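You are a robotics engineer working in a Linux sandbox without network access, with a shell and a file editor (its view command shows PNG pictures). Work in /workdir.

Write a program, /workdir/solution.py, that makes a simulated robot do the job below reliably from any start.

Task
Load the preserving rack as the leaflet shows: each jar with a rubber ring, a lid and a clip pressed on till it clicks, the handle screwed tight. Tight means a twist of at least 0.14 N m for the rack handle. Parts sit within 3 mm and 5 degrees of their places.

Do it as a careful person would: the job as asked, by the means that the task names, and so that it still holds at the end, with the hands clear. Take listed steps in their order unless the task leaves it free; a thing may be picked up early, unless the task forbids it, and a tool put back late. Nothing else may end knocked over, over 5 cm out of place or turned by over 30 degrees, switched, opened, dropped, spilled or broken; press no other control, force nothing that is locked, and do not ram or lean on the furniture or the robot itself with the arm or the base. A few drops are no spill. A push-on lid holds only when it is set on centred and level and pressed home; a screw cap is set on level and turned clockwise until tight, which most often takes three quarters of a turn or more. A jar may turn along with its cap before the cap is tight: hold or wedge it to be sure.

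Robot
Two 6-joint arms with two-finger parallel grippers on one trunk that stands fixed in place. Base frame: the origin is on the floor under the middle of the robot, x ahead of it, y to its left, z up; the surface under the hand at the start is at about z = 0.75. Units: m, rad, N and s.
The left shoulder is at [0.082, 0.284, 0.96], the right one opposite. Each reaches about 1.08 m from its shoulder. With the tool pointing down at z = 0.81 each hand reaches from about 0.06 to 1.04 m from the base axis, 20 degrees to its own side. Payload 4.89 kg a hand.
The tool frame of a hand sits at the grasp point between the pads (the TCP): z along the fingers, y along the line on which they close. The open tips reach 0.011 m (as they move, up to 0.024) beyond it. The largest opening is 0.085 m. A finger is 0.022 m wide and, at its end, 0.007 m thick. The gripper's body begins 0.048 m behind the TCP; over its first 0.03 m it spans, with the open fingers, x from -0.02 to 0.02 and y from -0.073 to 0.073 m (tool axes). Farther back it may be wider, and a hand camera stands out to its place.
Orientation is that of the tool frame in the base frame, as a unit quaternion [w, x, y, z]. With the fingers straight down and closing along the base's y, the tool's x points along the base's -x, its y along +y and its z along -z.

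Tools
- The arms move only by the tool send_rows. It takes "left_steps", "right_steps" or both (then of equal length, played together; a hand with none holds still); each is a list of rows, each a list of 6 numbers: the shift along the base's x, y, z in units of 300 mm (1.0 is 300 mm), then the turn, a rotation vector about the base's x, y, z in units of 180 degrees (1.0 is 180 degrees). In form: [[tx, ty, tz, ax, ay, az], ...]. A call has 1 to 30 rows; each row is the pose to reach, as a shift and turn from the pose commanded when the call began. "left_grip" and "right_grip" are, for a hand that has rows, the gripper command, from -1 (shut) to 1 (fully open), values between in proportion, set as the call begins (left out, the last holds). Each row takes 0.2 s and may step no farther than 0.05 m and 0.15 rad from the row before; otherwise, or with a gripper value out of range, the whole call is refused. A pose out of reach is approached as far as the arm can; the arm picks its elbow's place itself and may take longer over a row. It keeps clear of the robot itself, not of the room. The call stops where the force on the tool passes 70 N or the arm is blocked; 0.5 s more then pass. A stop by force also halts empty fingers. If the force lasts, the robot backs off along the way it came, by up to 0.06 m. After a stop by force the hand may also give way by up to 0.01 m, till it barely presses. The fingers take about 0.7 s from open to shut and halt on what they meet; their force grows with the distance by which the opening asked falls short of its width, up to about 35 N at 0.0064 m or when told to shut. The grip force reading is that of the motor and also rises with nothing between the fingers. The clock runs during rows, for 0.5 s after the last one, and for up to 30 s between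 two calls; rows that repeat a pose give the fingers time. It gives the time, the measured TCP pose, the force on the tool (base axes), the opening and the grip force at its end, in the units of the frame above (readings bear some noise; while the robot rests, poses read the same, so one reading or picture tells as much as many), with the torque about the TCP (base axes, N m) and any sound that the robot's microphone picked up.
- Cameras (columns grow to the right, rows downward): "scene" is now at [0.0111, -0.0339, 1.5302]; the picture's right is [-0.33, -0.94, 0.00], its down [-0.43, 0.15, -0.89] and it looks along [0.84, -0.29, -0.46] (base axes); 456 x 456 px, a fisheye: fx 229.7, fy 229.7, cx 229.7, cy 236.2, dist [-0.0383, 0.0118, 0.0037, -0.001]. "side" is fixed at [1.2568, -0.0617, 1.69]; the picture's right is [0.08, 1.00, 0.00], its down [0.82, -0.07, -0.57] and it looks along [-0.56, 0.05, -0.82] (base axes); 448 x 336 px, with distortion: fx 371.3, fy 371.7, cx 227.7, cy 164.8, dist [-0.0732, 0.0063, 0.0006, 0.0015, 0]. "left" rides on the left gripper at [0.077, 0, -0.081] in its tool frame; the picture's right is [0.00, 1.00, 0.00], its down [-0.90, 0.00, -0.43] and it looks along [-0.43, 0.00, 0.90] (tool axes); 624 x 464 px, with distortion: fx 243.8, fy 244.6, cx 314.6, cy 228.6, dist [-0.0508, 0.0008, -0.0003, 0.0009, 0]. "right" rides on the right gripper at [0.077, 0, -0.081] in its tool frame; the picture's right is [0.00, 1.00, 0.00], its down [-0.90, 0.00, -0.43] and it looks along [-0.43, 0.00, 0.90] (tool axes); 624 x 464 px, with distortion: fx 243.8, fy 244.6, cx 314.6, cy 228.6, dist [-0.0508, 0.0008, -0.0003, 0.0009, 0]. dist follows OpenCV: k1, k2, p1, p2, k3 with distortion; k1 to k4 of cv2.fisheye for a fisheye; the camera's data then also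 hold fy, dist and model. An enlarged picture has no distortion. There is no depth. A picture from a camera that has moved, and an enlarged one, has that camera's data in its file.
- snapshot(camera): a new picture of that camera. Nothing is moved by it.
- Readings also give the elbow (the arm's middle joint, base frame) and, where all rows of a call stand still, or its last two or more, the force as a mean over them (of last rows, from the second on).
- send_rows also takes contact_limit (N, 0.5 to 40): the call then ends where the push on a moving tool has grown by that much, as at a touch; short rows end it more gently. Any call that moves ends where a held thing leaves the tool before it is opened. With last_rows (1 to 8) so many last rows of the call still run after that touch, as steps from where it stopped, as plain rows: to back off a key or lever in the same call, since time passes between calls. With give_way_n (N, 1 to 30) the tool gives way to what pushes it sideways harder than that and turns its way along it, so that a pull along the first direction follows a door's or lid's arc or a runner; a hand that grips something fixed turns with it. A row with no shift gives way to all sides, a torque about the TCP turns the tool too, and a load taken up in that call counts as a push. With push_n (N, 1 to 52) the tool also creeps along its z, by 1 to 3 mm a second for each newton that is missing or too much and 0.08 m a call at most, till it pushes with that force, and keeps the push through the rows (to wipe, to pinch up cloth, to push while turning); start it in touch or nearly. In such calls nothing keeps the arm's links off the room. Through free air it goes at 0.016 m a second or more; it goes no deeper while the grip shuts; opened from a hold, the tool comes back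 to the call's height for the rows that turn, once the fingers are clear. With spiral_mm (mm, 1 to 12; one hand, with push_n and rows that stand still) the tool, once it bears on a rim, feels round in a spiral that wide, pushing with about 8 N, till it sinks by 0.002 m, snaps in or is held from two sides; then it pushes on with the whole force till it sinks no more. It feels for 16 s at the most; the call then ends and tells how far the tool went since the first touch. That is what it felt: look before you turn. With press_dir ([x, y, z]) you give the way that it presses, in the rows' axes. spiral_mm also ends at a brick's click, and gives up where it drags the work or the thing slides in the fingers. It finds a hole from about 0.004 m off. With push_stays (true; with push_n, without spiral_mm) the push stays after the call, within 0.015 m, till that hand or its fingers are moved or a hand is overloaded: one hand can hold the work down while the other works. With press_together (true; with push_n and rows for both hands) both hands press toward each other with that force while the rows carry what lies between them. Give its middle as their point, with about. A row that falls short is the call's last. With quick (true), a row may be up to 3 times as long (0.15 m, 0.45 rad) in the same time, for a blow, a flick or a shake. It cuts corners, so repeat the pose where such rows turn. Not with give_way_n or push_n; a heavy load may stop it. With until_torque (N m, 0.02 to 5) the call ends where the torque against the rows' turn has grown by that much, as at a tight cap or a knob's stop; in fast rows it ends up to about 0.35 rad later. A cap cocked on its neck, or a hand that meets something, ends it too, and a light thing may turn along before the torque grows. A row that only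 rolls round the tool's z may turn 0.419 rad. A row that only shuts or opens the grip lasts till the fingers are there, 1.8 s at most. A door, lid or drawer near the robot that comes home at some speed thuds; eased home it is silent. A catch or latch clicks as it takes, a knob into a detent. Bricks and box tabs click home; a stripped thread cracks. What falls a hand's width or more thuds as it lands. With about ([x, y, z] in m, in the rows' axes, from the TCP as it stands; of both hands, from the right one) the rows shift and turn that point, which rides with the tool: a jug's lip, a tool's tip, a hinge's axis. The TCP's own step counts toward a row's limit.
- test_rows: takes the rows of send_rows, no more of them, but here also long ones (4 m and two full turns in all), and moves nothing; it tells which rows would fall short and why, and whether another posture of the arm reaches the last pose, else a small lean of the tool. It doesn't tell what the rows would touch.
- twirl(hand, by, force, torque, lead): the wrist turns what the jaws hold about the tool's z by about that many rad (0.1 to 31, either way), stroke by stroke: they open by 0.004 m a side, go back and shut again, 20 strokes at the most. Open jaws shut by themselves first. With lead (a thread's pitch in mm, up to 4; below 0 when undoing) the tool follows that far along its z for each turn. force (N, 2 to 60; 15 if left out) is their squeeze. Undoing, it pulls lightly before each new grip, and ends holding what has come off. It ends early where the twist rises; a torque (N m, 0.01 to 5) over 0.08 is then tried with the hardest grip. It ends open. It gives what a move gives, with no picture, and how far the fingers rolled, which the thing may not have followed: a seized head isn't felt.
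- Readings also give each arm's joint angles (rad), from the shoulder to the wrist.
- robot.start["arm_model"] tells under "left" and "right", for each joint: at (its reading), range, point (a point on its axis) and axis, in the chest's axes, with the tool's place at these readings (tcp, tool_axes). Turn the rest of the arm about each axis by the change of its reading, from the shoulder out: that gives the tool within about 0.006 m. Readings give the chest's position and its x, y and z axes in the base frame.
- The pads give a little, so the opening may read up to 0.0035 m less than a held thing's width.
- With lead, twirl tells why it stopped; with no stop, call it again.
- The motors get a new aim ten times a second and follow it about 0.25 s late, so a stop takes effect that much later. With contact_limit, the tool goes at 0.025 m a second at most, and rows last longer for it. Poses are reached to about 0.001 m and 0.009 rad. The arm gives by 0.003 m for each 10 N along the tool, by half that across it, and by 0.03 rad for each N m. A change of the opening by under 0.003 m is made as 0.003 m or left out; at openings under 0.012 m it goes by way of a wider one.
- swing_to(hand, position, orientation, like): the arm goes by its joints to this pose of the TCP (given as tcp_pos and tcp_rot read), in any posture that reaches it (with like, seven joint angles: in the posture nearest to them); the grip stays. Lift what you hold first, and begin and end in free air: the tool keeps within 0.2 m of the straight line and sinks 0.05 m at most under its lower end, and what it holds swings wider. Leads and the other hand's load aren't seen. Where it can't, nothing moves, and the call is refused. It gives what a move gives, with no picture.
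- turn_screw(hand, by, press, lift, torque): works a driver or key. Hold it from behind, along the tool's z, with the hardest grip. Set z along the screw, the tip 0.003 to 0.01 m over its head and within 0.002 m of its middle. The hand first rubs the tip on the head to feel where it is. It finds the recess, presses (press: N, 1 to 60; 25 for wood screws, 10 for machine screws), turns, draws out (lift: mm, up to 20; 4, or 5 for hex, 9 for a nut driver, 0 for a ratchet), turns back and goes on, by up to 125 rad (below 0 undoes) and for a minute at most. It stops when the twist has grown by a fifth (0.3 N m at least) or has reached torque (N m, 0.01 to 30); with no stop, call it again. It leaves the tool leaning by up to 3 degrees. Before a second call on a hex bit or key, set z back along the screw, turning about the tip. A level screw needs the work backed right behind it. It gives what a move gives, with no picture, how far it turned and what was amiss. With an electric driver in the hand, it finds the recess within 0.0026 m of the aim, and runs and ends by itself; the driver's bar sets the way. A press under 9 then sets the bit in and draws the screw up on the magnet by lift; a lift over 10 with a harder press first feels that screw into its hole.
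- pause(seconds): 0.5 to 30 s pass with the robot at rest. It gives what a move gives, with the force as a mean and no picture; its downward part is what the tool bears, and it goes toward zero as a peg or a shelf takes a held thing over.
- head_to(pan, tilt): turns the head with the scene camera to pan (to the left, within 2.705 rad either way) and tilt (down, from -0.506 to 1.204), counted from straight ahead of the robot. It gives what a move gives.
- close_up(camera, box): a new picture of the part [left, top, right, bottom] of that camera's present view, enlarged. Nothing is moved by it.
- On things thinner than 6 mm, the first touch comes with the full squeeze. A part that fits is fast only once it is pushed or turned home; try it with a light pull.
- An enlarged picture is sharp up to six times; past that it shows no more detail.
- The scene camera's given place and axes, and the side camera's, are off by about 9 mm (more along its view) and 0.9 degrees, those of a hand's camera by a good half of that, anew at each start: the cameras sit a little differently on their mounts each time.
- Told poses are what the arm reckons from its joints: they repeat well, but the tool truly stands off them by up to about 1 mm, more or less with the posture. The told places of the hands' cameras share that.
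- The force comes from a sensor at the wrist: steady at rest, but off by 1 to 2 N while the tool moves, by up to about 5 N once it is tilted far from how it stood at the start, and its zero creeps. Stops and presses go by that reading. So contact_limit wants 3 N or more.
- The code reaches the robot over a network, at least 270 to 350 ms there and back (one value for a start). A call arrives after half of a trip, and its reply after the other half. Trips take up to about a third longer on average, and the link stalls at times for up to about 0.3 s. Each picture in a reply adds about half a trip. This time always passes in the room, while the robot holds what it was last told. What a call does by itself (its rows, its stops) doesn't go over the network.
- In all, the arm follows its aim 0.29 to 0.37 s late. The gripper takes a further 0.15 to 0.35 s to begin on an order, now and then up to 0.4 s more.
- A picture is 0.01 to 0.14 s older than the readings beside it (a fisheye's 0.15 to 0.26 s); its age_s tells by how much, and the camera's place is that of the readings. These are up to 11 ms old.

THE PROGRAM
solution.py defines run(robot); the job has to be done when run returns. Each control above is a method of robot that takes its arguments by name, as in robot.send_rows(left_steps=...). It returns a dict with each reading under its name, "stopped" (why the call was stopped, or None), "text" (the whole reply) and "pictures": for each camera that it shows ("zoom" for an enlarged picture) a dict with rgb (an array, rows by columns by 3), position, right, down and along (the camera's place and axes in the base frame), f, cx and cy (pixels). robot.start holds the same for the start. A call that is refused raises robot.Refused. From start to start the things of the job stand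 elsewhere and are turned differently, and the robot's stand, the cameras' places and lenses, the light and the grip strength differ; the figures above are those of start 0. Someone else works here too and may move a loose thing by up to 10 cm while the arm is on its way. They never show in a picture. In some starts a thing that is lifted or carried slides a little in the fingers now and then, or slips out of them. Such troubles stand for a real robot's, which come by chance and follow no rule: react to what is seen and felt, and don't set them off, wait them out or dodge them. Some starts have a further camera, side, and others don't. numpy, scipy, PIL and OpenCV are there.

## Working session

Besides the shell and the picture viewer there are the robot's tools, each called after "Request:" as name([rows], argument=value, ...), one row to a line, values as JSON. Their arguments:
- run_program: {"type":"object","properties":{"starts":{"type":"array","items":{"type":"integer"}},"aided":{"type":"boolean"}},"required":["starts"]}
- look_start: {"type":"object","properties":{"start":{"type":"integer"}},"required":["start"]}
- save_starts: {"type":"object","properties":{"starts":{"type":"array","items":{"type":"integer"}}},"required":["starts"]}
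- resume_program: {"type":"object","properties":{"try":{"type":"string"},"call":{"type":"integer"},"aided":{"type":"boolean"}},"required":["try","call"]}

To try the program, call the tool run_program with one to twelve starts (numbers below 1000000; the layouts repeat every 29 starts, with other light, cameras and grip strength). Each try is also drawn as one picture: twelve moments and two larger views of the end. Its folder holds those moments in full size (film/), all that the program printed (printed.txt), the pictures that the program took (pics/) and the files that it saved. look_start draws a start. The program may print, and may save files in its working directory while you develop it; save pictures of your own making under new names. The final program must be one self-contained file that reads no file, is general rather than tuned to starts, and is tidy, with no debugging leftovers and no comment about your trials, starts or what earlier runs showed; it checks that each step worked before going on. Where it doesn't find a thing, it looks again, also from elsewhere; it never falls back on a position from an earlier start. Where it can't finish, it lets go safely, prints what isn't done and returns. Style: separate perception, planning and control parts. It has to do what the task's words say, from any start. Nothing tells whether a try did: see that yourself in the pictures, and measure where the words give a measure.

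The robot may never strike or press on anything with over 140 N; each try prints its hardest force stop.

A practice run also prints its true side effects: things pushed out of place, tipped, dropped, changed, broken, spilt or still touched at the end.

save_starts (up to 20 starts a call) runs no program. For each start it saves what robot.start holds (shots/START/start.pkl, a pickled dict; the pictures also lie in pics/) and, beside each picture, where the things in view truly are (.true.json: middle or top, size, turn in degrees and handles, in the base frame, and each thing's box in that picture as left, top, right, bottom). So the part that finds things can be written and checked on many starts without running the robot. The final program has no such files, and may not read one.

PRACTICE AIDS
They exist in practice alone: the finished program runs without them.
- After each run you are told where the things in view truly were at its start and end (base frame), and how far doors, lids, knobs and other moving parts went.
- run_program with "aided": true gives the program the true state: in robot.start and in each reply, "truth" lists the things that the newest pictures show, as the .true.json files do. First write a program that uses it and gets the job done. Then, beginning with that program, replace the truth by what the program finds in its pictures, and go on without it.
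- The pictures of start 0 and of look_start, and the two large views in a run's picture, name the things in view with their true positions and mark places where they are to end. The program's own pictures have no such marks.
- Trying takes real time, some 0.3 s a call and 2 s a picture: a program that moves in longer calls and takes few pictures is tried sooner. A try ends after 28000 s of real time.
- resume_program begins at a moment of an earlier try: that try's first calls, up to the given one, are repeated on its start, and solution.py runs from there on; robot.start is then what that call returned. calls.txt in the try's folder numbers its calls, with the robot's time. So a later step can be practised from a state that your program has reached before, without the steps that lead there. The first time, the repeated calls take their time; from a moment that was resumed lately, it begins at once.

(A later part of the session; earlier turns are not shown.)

View /workdir/dev/a.png

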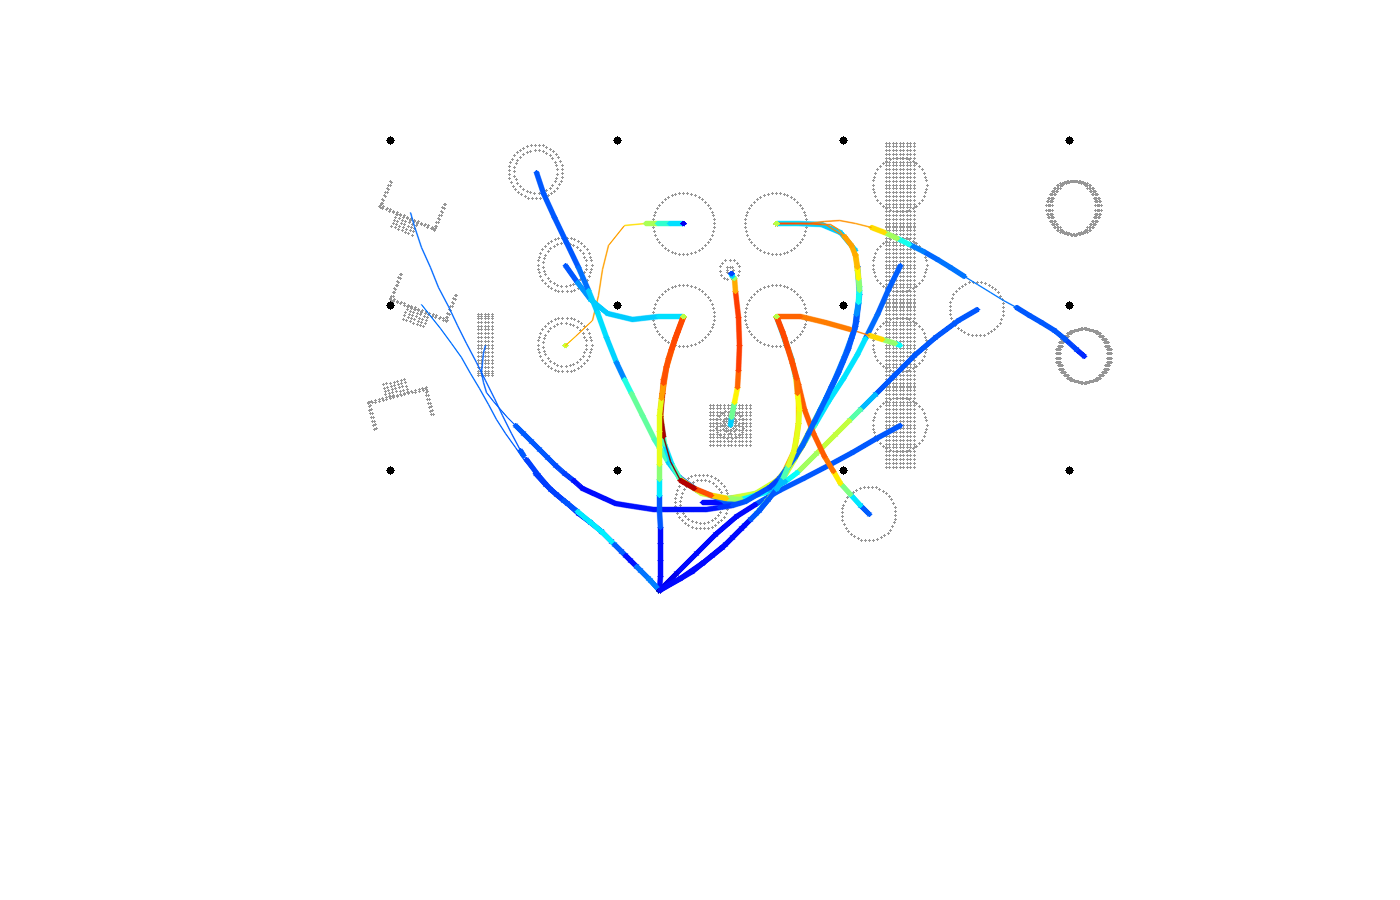

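```bash
cd /workdir/dev; ls; wc -l src/*.py; cat build.py; cat debug.py
```

```text
a.png
b.png
ba0.py
ba1.py
build.py
c.png
cal2.py
cal3.py
cal4.py
cals011.pkl
d.png
debug.py
drawroutes.py
e.png
ed.py
env.py
exp_survey.py
fcal.py
fing.npy
fit0.py
h.png
j.png
layouts.py
lg.sh
lib0.py
m1.png
m2.png
mont.py
old.py
pics.py
rackcal.pkl
rp.py
show.py
simplan.py
src
src_016
sv.py
view.py
x_handle.py
x_survey.py
x_two.py
    97 src/10_geometry.py
   107 src/20_shapes.py
   168 src/25_kit.py
   226 src/30_view.py
   278 src/32_locate.py
   286 src/34_scene.py
    77 src/40_kinematics.py
    91 src/42_grips.py
   167 src/44_planner.py
   103 src/46_routes.py
   191 src/50_arm.py
   338 src/60_job.py
  2129 total
import sys,glob
s=''.join(open(f).read() for f in sorted(glob.glob('/workdir/dev/src/*.py')))
for f in sys.argv[1:]: s+=open('/workdir/dev/'+f).read()
compile(s,'solution.py','exec'); open('/workdir/solution.py','w').write(s); print(len(s.split('\n')),'lines')


# ---------------------------------------------------------------- development logging
import pickle, time, traceback, builtins
np.set_printoptions(suppress=True, precision=1, linewidth=200)
D = dict(pic=0, truth=[], looks=[], t=0, job=None, n=0, w0=time.time(), setbacks=0)
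class Abort(BaseException): pass
MAXPICS, MAXSET = 260, 9
def log(*a):
    with open('log.txt', 'a') as f: builtins.print(f"{D['t']:6.1f}", *a, file=f)
def print(*a):
    log('!!', *a); builtins.print(*a); D['setbacks'] += 1
    if D['setbacks'] > MAXSET: raise Abort
def pz(T):
    return f"({T[0,3]*1e3:.1f},{T[1,3]*1e3:.1f},{T[2,3]*1e3:.1f}) t{angle(T[:3,2],Z)/DEG:.0f}"
def tz(T):
    return f"({T[0,3]*1e3:.1f},{T[1,3]*1e3:.1f},{T[2,3]*1e3:.1f}) t{angle(T[:3,2],-Z)/DEG:.0f} y{np.arctan2(T[1,0],T[0,0])/DEG:.0f}"
NAMES = dict(jar='plum jar', ring='rubber ring', lid='glass lid', clip='spring clip')
def err(kind, T):
    c = [t for t in D['truth'] if t['name'] == NAMES.get(kind.name)]
    if not c: return ''
    t = min(c, key=lambda t: norm(t['centre'] - T[:3, 3]))
    return f"err{(T[:3,3]-t['centre'])*1e3} tt{t['tilt']}"
SHIM = {'arm_model': {'left': {'point': [[0.06, 0.42, 0.0]]}, 'right': {'point': [[0.06, -0.42, 0.0]]}}, 'chest position': [0.0, 0.0001, 0.96]}
class Spy:
    def __init__(s, r):
        s.r = r; s.start = r.start; s.Refused = r.Refused; s.n = 0
        if 'left' not in (r.start.get('pictures') or {}) or 'arm_model' not in r.start:
            s.start = dict(SHIM, **r.pause(seconds=0.5))
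            s.start['pictures'] = {h: r.snapshot(camera=h)['pictures'][h] for h in ('left', 'right')}
    def __getattr__(s, name):
        def call(**k):
            r = getattr(s.r, name)(**k); s.n += 1; D['t'] = r.get('time', D['t']); D['n'] = s.n
            if r.get('pictures'):
                D['pic'] += 1; T = r.get('truth') or []; D['truth'] = T['things'] if isinstance(T, dict) else T
            odd = [x[:110] for x in r['text'].split('\n') if x.startswith(('heard', 'stopped', 'fingers'))]
            h = 'left' if 'left_steps' in k or k.get('hand') == 'left' else 'right'
            if name == 'twirl': odd += [x[:200] for x in r['text'].split('\n') if 'roll' in x or 'torque asked' in x]
            if name != 'close_up' and (odd or 'push_n' in k):
                log('    #', s.n, name, k.get('push_n', ''), np.array(r[h+'_tcp_pos'])*1e3, 'F', r[h+'_wrist_force'], 'w', r[h+'_gripper_width'], *odd)
            return r
        return call
def wrap(cls, name, after, before=None):
    f = getattr(cls, name)
    def g(self, *a, **k):
        b = before(self, *a) if before else None
        t0 = time.process_time(); r = f(self, *a, **k); D['cpu'] = time.process_time() - t0
        after(self, r, b, *a); return r
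    setattr(cls, name, g)
_enlarge = Camera.enlarge
def enlarge(self, limits):
    if D['pic'] > MAXPICS: raise Abort
    p = _enlarge(self, limits); q = dict(p); q['jpg'] = cv2.imencode('.jpg', q.pop('rgb'), [cv2.IMWRITE_JPEG_QUALITY, 96, cv2.IMWRITE_JPEG_SAMPLING_FACTOR, cv2.IMWRITE_JPEG_SAMPLING_FACTOR_444])[1]
    sc = D['job'].scene; st = lambda t: t and (t.kind.name, t.pose.copy(), t.score)
    q.update(i=D['pic'], hand=self.arm.side, mount=self.mount, white=self.white, opening=self.arm.opening, tcp=self.arm.pose, limits=list(limits), truth=D['truth'], tag=D.get('tag'),
             things=[st(t) for t in sc.things], rack=st(sc.rack), stands=sc.bench and (sc.bench.stands.poses, sc.bench.stands.halves, sc.bench.stands.bores),
             placed=[sc.things.index(p.thing) if p.thing else None for p in sc.places], subject=D.get('subject'))
    with open('pics.pkl', 'ab') as f: pickle.dump(q, f)
    return p
Camera.enlarge = enlarge
def tag(name):
    def b(self, x=None, *a):
        sc = D['job'].scene; D['tag'] = name
        D['subject'] = sc.things.index(x) if isinstance(x, Thing) and x in sc.things else sc.places.index(x) if isinstance(x, Place) else ([k.name for k in a[0]], a[1], a[2]) if name == 'survey' else None
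        return x.pose.copy() if isinstance(x, Thing) else sc.landmark(x).pose.copy() if isinstance(x, Place) else len(sc.things)
    return b
mv = lambda a, b: f"d{difference(a,b)[0]*1e3} r{norm(difference(a,b)[1])/DEG:.1f}"
wrap(Camera, 'calibrate', lambda s, r, b: log('calib', s.arm.side, r, mv(CAMERA_MOUNT, s.mount)), tag('calib'))
wrap(Camera, 'survey', lambda s, r, b, sc, *z: log(f"survey p{D['pic']} cpu{D['cpu']:.0f}", z[1:], *[f"\n          {t.kind.name} {pz(t.pose)} s{t.score:.2f}" for t in sc.things[b:]]), tag('survey'))
wrap(Camera, 'find_again', lambda s, r, b, t, sc: log(f"  again p{D['pic']}", r, t.kind.name, pz(t.pose), f's{t.score:.2f}', mv(b, t.pose), err(t.kind, t.pose)), tag('again'))
wrap(Camera, 'find_held', lambda s, r, b, t: log(f"  held p{D['pic']}", r, f's{t.score:.2f}', mv(b, t.pose), err(t.kind, t.pose)), tag('held'))
wrap(Camera, 'find_landmark', lambda s, r, b, p, sc: log(f"  mark p{D['pic']}", r, mv(b, sc.landmark(p).pose), err(sc.landmark(p).kind, sc.landmark(p).pose)), tag('mark'))
wrap(Camera, 'find_seated', lambda s, r, b, p, sc: log(f"  seated p{D['pic']}", r and (f's{r.score:.2f} d{(r.position-sc.seat(p)[:3,3])*1e3} t{r.tilt/DEG:.1f} '+err(r.kind, r.pose))), tag('seated'))
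wrap(Job, 'aim', lambda s, m, b, p: log(f"MOVE {p.name} #{D['n']} wall{time.time()-D['w0']:.0f}", m.arm.side, 'grip', GRIPS[p.kind].index(m.grip), tz(m.tool), 'to', 'place' if m.goal.place else 'aside'+pz(m.goal.poses[0]), f'c{m.cost:.1f}'))
wrap(Job, 'feel_way', lambda s, r, b, arm, tool, *a: log(f'  feel {tz(tool)} short {r*1e3:.1f}', f'{norm(arm.force-arm.free_force):.1f}N', 'off', (arm.pose[:2,3]-tool[:2,3])*1e3))
wrap(Arm, 'take_hold', lambda s, r, b, t, g: log('  hold', r, f'{s.opening*1e3:.1f}'))
wrap(Job, 'feel_for_stud', lambda s, r, b, arm, tool, top: log(f'  stud top {top*1e3:.1f} -> {r*1e3:.1f} #{D["n"]} off', (arm.pose[:2,3]-tool[:2,3])*1e3))
def run(robot):
    job = D['job'] = Job(Spy(robot))
    try:
        DEV(job)
    except Abort: log('ABORT'); builtins.print('ABORT')
    except Exception:
        log(traceback.format_exc()); builtins.print(traceback.format_exc()[-300:])
    builtins.print('missing', [p.name for p in job.scene.places if not p.thing], 'cpu', round(time.process_time()), 'wall', round(time.time()-D['w0']), 'pics', D['pic'], 'calls', D['n'])
def DEV(job):
    job.do(); job.finish()
```

```bash
cd /workdir/dev; cat src/10_geometry.py src/20_shapes.py src/25_kit.py
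```

```text
"""Loads the preserving rack: four jars, each with ring, lid and clip, then the handle.

Parts of this file: geometry, perception, planning, control and the task itself.
Units are metres, radians and newtons; a pose is a 4 x 4 matrix in the base frame.
"""
import contextlib
import copy
import functools
import itertools
from dataclasses import dataclass, field, replace

import cv2
import numpy as np
from scipy.sparse.csgraph import dijkstra
from scipy.spatial import KDTree
from scipy.spatial.transform import Rotation

# ======================================================================================
# Geometry
# ======================================================================================
MM = 1e-3
DEG = np.pi / 180
X, Y, Z = np.eye(3)


def frame(position=(0, 0, 0), turn=(0, 0, 0)):
    """The pose with this position and rotation vector."""
    pose = np.eye(4)
    pose[:3, :3] = cv2.Rodrigues(np.asarray(turn, float))[0]
    pose[:3, 3] = position
    return pose


def turned(turn):
    return frame(turn=turn)


def shifted(pose, shift):
    pose = pose.copy()
    pose[..., :3, 3] += shift
    return pose


def inverse(pose):
    return np.linalg.inv(pose)


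def carry(pose, points):
    """Points given in the pose's own axes, in the base frame (for one pose or many)."""
    return points @ np.swapaxes(pose[..., :3, :3], -1, -2) + pose[..., None, :3, 3]


def difference(start, end):
    """Shift and rotation vector, in base axes, that lead from one pose to the other."""
    turn = Rotation.from_matrix(end[:3, :3] @ start[:3, :3].T).as_rotvec()
    return end[:3, 3] - start[:3, 3], turn


def nudged(pose, shift, turn):
    """The pose shifted, and turned about its own origin, in base axes."""
    result = shifted(pose, shift)
    result[:3, :3] = turned(turn)[:3, :3] @ pose[:3, :3]
    return result


def between(start, end, share):
    shift, turn = difference(start, end)
    return nudged(start, share * shift, share * turn)


def norm(vectors):
    return np.linalg.norm(vectors, axis=-1)


def unit(vectors):
    return vectors / (norm(vectors)[..., None] + 1e-12)


def dot(a, b):
    return np.sum(a * b, axis=-1)


def angle(a, b):
    return np.arccos(np.clip(dot(unit(a), unit(b)), -1, 1))


def grid(*axes):
    return np.stack(np.meshgrid(*axes, indexing="ij"), -1).reshape(-1, len(axes))


def pointing(position, z_axis, x_hint):
    """The pose with this z axis whose x axis comes nearest to the hint."""
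    z = unit(np.asarray(z_axis, float))
    y = unit(np.cross(z, x_hint))
    pose = frame(position)
    pose[:3, :3] = np.column_stack([np.cross(y, z), y, z])
    return pose


class Solids:
    """A set of boxes and of cylinders round their own z, which may have a bore."""

    def __init__(self, poses=(), halves=(), bores=()):
        self.poses = np.reshape(poses, (-1, 4, 4))
        self.halves = np.reshape(halves, (-1, 3))
        self.bores = np.array(bores, float)     # radius; negative if solid, NaN for a box
        self.round = ~np.isnan(self.bores)

    def __add__(self, other):
        return Solids(np.r_[self.poses, other.poses], np.r_[self.halves, other.halves],
                      np.r_[self.bores, other.bores])

    def at(self, pose):
        return Solids(pose @ self.poses, self.halves, self.bores)

    def grown(self, margin):
        return Solids(self.poses, self.halves + margin, self.bores - margin)

    def near(self, point, distance):
        keep = norm(self.poses[:, :3, 3] - point) < distance + norm(self.halves)
        return Solids(self.poses[keep], self.halves[keep], self.bores[keep])

    def _local(self, points):
        return (points - self.poses[:, None, :3, 3]) @ self.poses[:, :3, :3]

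    def distance(self, points, most=0.03):
        """Signed distance from each point to the nearest solid, capped at `most`."""
        flat = points.reshape(-1, 3)
        result = np.full(len(flat), most)
        low, high = flat.min(0) - most, flat.max(0) + most
        middles, spans = self.poses[:, :3, 3], dot(np.abs(self.poses[:, :3, :3]), self.halves[:, None])
        near = np.all((middles - spans < high) & (middles + spans > low), axis=1)
        for pose, half, bore in zip(self.poses[near], self.halves[near], self.bores[near]):
            local = np.abs((flat - pose[:3, 3]) @ pose[:3, :3])
            out = local - half
            if not np.isnan(bore):
                radial = np.hypot(local[:, 0], local[:, 1])
                out[:, 0], out[:, 1] = np.maximum(radial - half[0], bore - radial), -1
            inside = np.minimum(np.maximum(np.maximum(out[:, 0], out[:, 1]), out[:, 2]), 0)
            out = np.maximum(out, 0)
            result = np.minimum(result, np.sqrt(np.einsum("ij,ij->i", out, out)) + inside)
        return result.reshape(points.shape[:-1])

    def hide(self, points, eye):
        """Whether a solid lies between each point and the eye."""
        start = self._local(points)
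        way = self._local(eye[None]) - start + 1e-12
        ends = np.stack([-self.halves[:, None] - start, self.halves[:, None] - start]) / way
        enter, leave = ends.min(0).max(-1), ends.max(0).min(-1)
        a, b = dot(way[..., :2], way[..., :2]), dot(way[..., :2], start[..., :2])
        c = dot(start[..., :2], start[..., :2])
        root = np.sqrt(np.maximum(b * b - a * (c - self.halves[:, :1] ** 2), 0))
        enter = np.where(self.round[:, None], np.maximum(enter, (-b - root) / a), enter)
        leave = np.where(self.round[:, None], np.minimum(leave, (-b + root) / a), leave)
        shares = np.stack([np.maximum(enter, 0), np.minimum(leave, 1)])
        in_bore = np.sqrt(np.abs((a * shares + 2 * b) * shares + c)).max(0) < self.bores[:, None]
        return np.any((shares[1] > shares[0]) & ~in_bore, axis=0)

    def surface(self, step):
        """Points all over the solids' surfaces, about a step apart."""
        result = []
        for pose, half, is_round in zip(self.poses, self.halves, self.round):
            if is_round:
                heights = np.linspace(-half[2], half[2], int(2 * half[2] / step) + 2)
                count = max(8, int(2 * np.pi * half[0] / step))
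                points = np.concatenate([circle(half[0], z, count)[:, :3] for z in heights])
            else:
                points = grid(*[np.linspace(-h, h, int(2 * h / step) + 2) for h in half])
                points = points[np.any(np.abs(points) > half - 1e-9, axis=1)]
            result.append(carry(pose, points))
        return np.concatenate(result)


def box(x, y, z):
    """The box between the two limits given for each axis."""
    limits = np.array([x, y, z], float)
    return Solids(frame(limits.mean(1)), np.ptp(limits, axis=1) / 2, [np.nan])


def cylinder(radius, low, high, bore=-1.0):
    return Solids(frame((0, 0, (low + high) / 2)), (radius, radius, (high - low) / 2), [bore])


def union(solids):
    return sum(solids, Solids())


def circle(radius, height, count=72):
    """Edge samples round the z axis: each row holds a point and the tangent there."""
    turn = np.arange(count) * 2 * np.pi / count
    c, s = np.cos(turn), np.sin(turn)
    return np.column_stack([radius * c, radius * s, height + 0 * c, -s, c, 0 * c])


def segment(start, end, step=1.5 * MM):
    """Edge samples along a straight line."""
    start, end = np.array(start, float), np.array(end, float)
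    count = max(1, round(norm(end - start) / step))
    points = start + (np.arange(count)[:, None] + 0.5) / count * (end - start)
    return np.column_stack([points, np.tile(unit(end - start), (count, 1))])


def carry_edges(pose, edges):
    return np.column_stack([carry(pose, edges[:, :3]), edges[:, 3:] @ pose[:3, :3].T])


# ======================================================================================
# What the parts and the hand look like
# ======================================================================================
ANY_COLOUR = np.eye(3) * 0.65
LIGHT_AND_BLUE = np.array([[0.3, 0.5, 0.2], [-1, 0, 1]])
HUE = np.array([[-1.5, 1.5, 0], [0, -0.7, 0.7]])
RED_ON_GREEN = np.array([[0.6, -0.6, 0]])


@dataclass(eq=False)
class Look:
    """The edges that a camera sees of a thing, as edge samples in the thing's axes."""
    edges: np.ndarray = field(default_factory=lambda: np.zeros((0, 6)))
    opaque: Solids = Solids()       # what hides some of them
    near: tuple = ()                # radius and height (mm) of rims that show toward the eye
    far: tuple = ()                 # and of those that show away from it
    walls: tuple = ()               # radius and height (mm) of both ends of round walls

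    def seen_from(self, eye):
        bearing, distance = np.arctan2(eye[1], eye[0]), norm(eye[:2])
        edges = [self.edges]
        for sign, circles in ((1, self.near), (-1, self.far)):
            for radius, height in np.reshape(circles, (-1, 2)) * MM:
                rim = circle(radius, height)
                edges.append(rim[sign * dot(rim[:, :2], eye[:2] - rim[:, :2]) > 0])
        for radius, low, top_radius, high in np.reshape(self.walls, (-1, 4)) * MM:
            if distance > 1.2 * radius:
                for turn in bearing + np.arccos(radius / distance) * np.array([-1, 1]):
                    out = np.array([np.cos(turn), np.sin(turn), 0])
                    edges.append(segment(radius * out + low * Z, top_radius * out + high * Z))
        edges = np.concatenate(edges)
        end_on = np.abs(dot(edges[:, 3:], unit(eye - edges[:, :3]))) > 0.97
        return edges[~end_on & ~self.opaque.hide(edges[:, :3], eye)]


@dataclass(eq=False)
class Kind:
    """A sort of thing. Its z axis is up when it is in its place."""
    name: str
    solids: Solids                  # what a hand can run into
    looks: tuple                    # how it looks from above and, if that differs, from the side
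    contrast: np.ndarray            # the colour differences in which its edges show
    round: bool = True

    def __post_init__(self):
        self.points = self.solids.surface(6 * MM)
        self.radius = norm(self.points).max()


@dataclass(eq=False)
class Thing:
    kind: Kind
    pose: np.ndarray
    score: float = 0.0              # how well the picture bore it out, up to 1

    @property
    def position(self):
        return self.pose[:3, 3]

    @property
    def tilt(self):
        return angle(self.pose[:3, 2], Z)

    @property
    def solids(self):
        return self.kind.solids.at(self.pose)


def rims(*circles, count=72):
    return np.concatenate([circle(radius * MM, z * MM, count) for radius, z in circles])


def cylinders(*sizes):
    return union(cylinder(*np.multiply(size, MM)) for size in sizes)


def boxes(*sizes):
    return union(box(*np.multiply(size, MM)) for size in sizes)


def lines(*ends):
    return np.concatenate([segment(*np.multiply(pair, MM)) for pair in ends])


def make_clip():
    """A steel U with flared legs; the bridge runs along x and carries a loop to hold."""
    outside = [(0, 20.4), (11, 20.4), (11, 7.2), (30.1, 7.2), (30.1, -15), (32, -20.2)]
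    inside = [(0, 5.6), (28.6, 5.6), (28.6, -15)]
    loop = [(0, 18.8), (9, 18.8), (9, 7.2)]
    ends = []
    for side in (-1, 1):
        for path, y in itertools.product((outside, inside, loop), (-7, 7)):
            ends += [[(side * x, y, z) for x, z in pair] for pair in zip(path, path[1:])]
        ends += [[(side * x, y, z) for y in (-7, 7)] for x, z in outside[1::2]]
    width = (-7, 7)
    legs = boxes(((28.6, 30.1), width, (-20.4, 7)), ((-30.1, -28.6), width, (-20.4, 7)),
                 ((-30.1, 30.1), width, (5.6, 7.2)))
    sheets = boxes(((9, 11), width, (7, 20.4)), ((-11, -9), width, (7, 20.4)),
                   ((-11, 11), width, (18.8, 20.4)))
    look = Look(lines(*ends), (legs + sheets).grown(-0.1 * MM))
    return Kind("clip", legs + boxes(((-11, 11), width, (7, 20.4))), (look,), ANY_COLOUR, False)


def make_rack():
    """A round plate with four wells; the origin is in the middle of the plate's top."""
    well = rims((28.2, 20.2), (30.8, 20.2))
    edges = [carry_edges(frame(place), well) for place in WELLS]
    edges += [rims((100, 0), count=180), rims((10.1, 6.3))]
    cups = union(cylinders((30.8, 0, 20.2, 28.2)).at(frame(place)) for place in WELLS)
    look = Look(np.concatenate(edges), cups.grown(-0.2 * MM))
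    return Kind("rack", cylinders((10, 0, 6), (3, 0, 20)) + cups, (look,), ANY_COLOUR, False)


def make_open_fingers():
    """The edges of the wide open fingers that the hand's own camera sees, in tool axes."""
    half = np.array([
        [(11.41, 43.77, -24.92), (11.41, 43.83, 5)], [(11.41, 48.78, -24.92), (11.41, 48.84, 5)],
        [(11.41, 44.63, -26.92), (11.41, 48.04, -26.92)], [(-5, 42.2, 10.16), (5, 42.2, 10.16)],
        [(-10.11, 42.14, -20), (-10.11, 42.2, 5)], [(11, 44.33, 7.59), (11, 48.04, 7.59)],
        [(10.66, 6, -48.82), (10.66, 14.32, -48.82)],
        [(10.16, 15.32, -48.82), (4.66, 16.67, -48.82)]]) * MM
    edges = [segment(*pair, 0.7 * MM) for pair in np.r_[half, half * (1, -1, 1)]]
    pivot = frame(CAMERA_MOUNT[:3, 3])
    datum = pivot @ frame((0.78 * MM, 0, -0.24 * MM), -0.3 * DEG * Y) @ inverse(pivot)
    look = Look(carry_edges(datum, np.concatenate(edges)))
    return Kind("fingers", boxes(((-11, 11), (-49, 49), (-49, 11))), (look,), ANY_COLOUR, False)


CAMERA_MOUNT = pointing((0.077, 0, -0.0814), (-np.sin(25.5 * DEG), 0, np.cos(25.5 * DEG)), Y)
WELLS = grid((1, -1), (1, -1), (0,)) * 46.1 * MM
PLUMS = cylinders((24, -37, 17), (17, 17, 36.8))
JAR = Kind("jar", cylinders((27, -42, 33), (21.5, 33, 42)), (
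    Look(np.r_[rims((17.55, 37.2), (17.8, 42), count=120), rims((27, 33), (21.5, 40))], PLUMS,
         near=((27, 26.5), (25, 25), (27.1, -39)), walls=((27, -39, 27, 17),)),
    Look(rims((24.4, -37.7), (17.55, 37.2), (20, 42), (27, 33)), PLUMS, walls=(
        (24.6, -37, 24.6, 16), (24.6, 16, 17.6, 26), (17.6, 26, 17.6, 37), (27, -39, 27, 17),
        (27, 27, 27, 33), (21.5, 33, 21.5, 40)))), LIGHT_AND_BLUE)
RING = Kind("ring", cylinders((27, -1.5, 1.5, 22.2)), (
    Look(near=((27, -1), (22.2, 1)), far=((27, 1), (22.2, -1))),), RED_ON_GREEN)
LID = Kind("lid", cylinders((27, -6.5, 6.5)), (
    Look(near=((27, 2.5),), far=((27, 6.5),)),), HUE)
HANDLE = Kind("handle", cylinders((14, -12, 15), (5, -100, -12), (8, -119.6, -99.6)), (
    Look(np.r_[rims((14, 11), (10, 15), (14, -12)), rims((8, -99.6), (8, -119.6), count=48)],
         cylinders((13.8, -11.8, 11), (4.9, -99, -12), (7.9, -119.5, -99.7)),
         walls=((14, -12, 14, 11), (5, -99, 5, -12), (8, -119, 8, -100))),), ANY_COLOUR)
CLIP, RACK, OPEN_FINGERS = make_clip(), make_rack(), make_open_fingers()
PARTS = JAR, HANDLE, RING, LID, CLIP


def fingertip(opening):
    """How far the fingertips reach beyond the TCP; they swing on links."""
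    return np.sqrt(0.0575 ** 2 - (opening / 2 - 0.0057) ** 2) - 0.033


def gripper_solids(opening):
    """The fingers and the palm at this opening, in tool axes."""
    pad, tip = opening / 2 / MM, fingertip(opening) / MM
    finger = [((-11, 11), (pad, pad + 7), (tip - 12, tip)),
              ((-11, 11), (pad, pad + 13), (tip - 40, tip - 12)),
              ((-18, 18), (pad, pad + 28), (tip - 62, tip - 40))]
    mirrored = [(x, (-y[1], -y[0]), z) for x, y, z in finger]
    return boxes(*finger, *mirrored, ((-20, 20), (-66, 66), (-95, -48)))


WRIST_AND_CAMERA = cylinders((40, -200, -90)) + boxes(((38, 98), (-18, 18), (-125, -82)),
                                                      ((-55, -31), (-17, 17), (-121, -82)))
```

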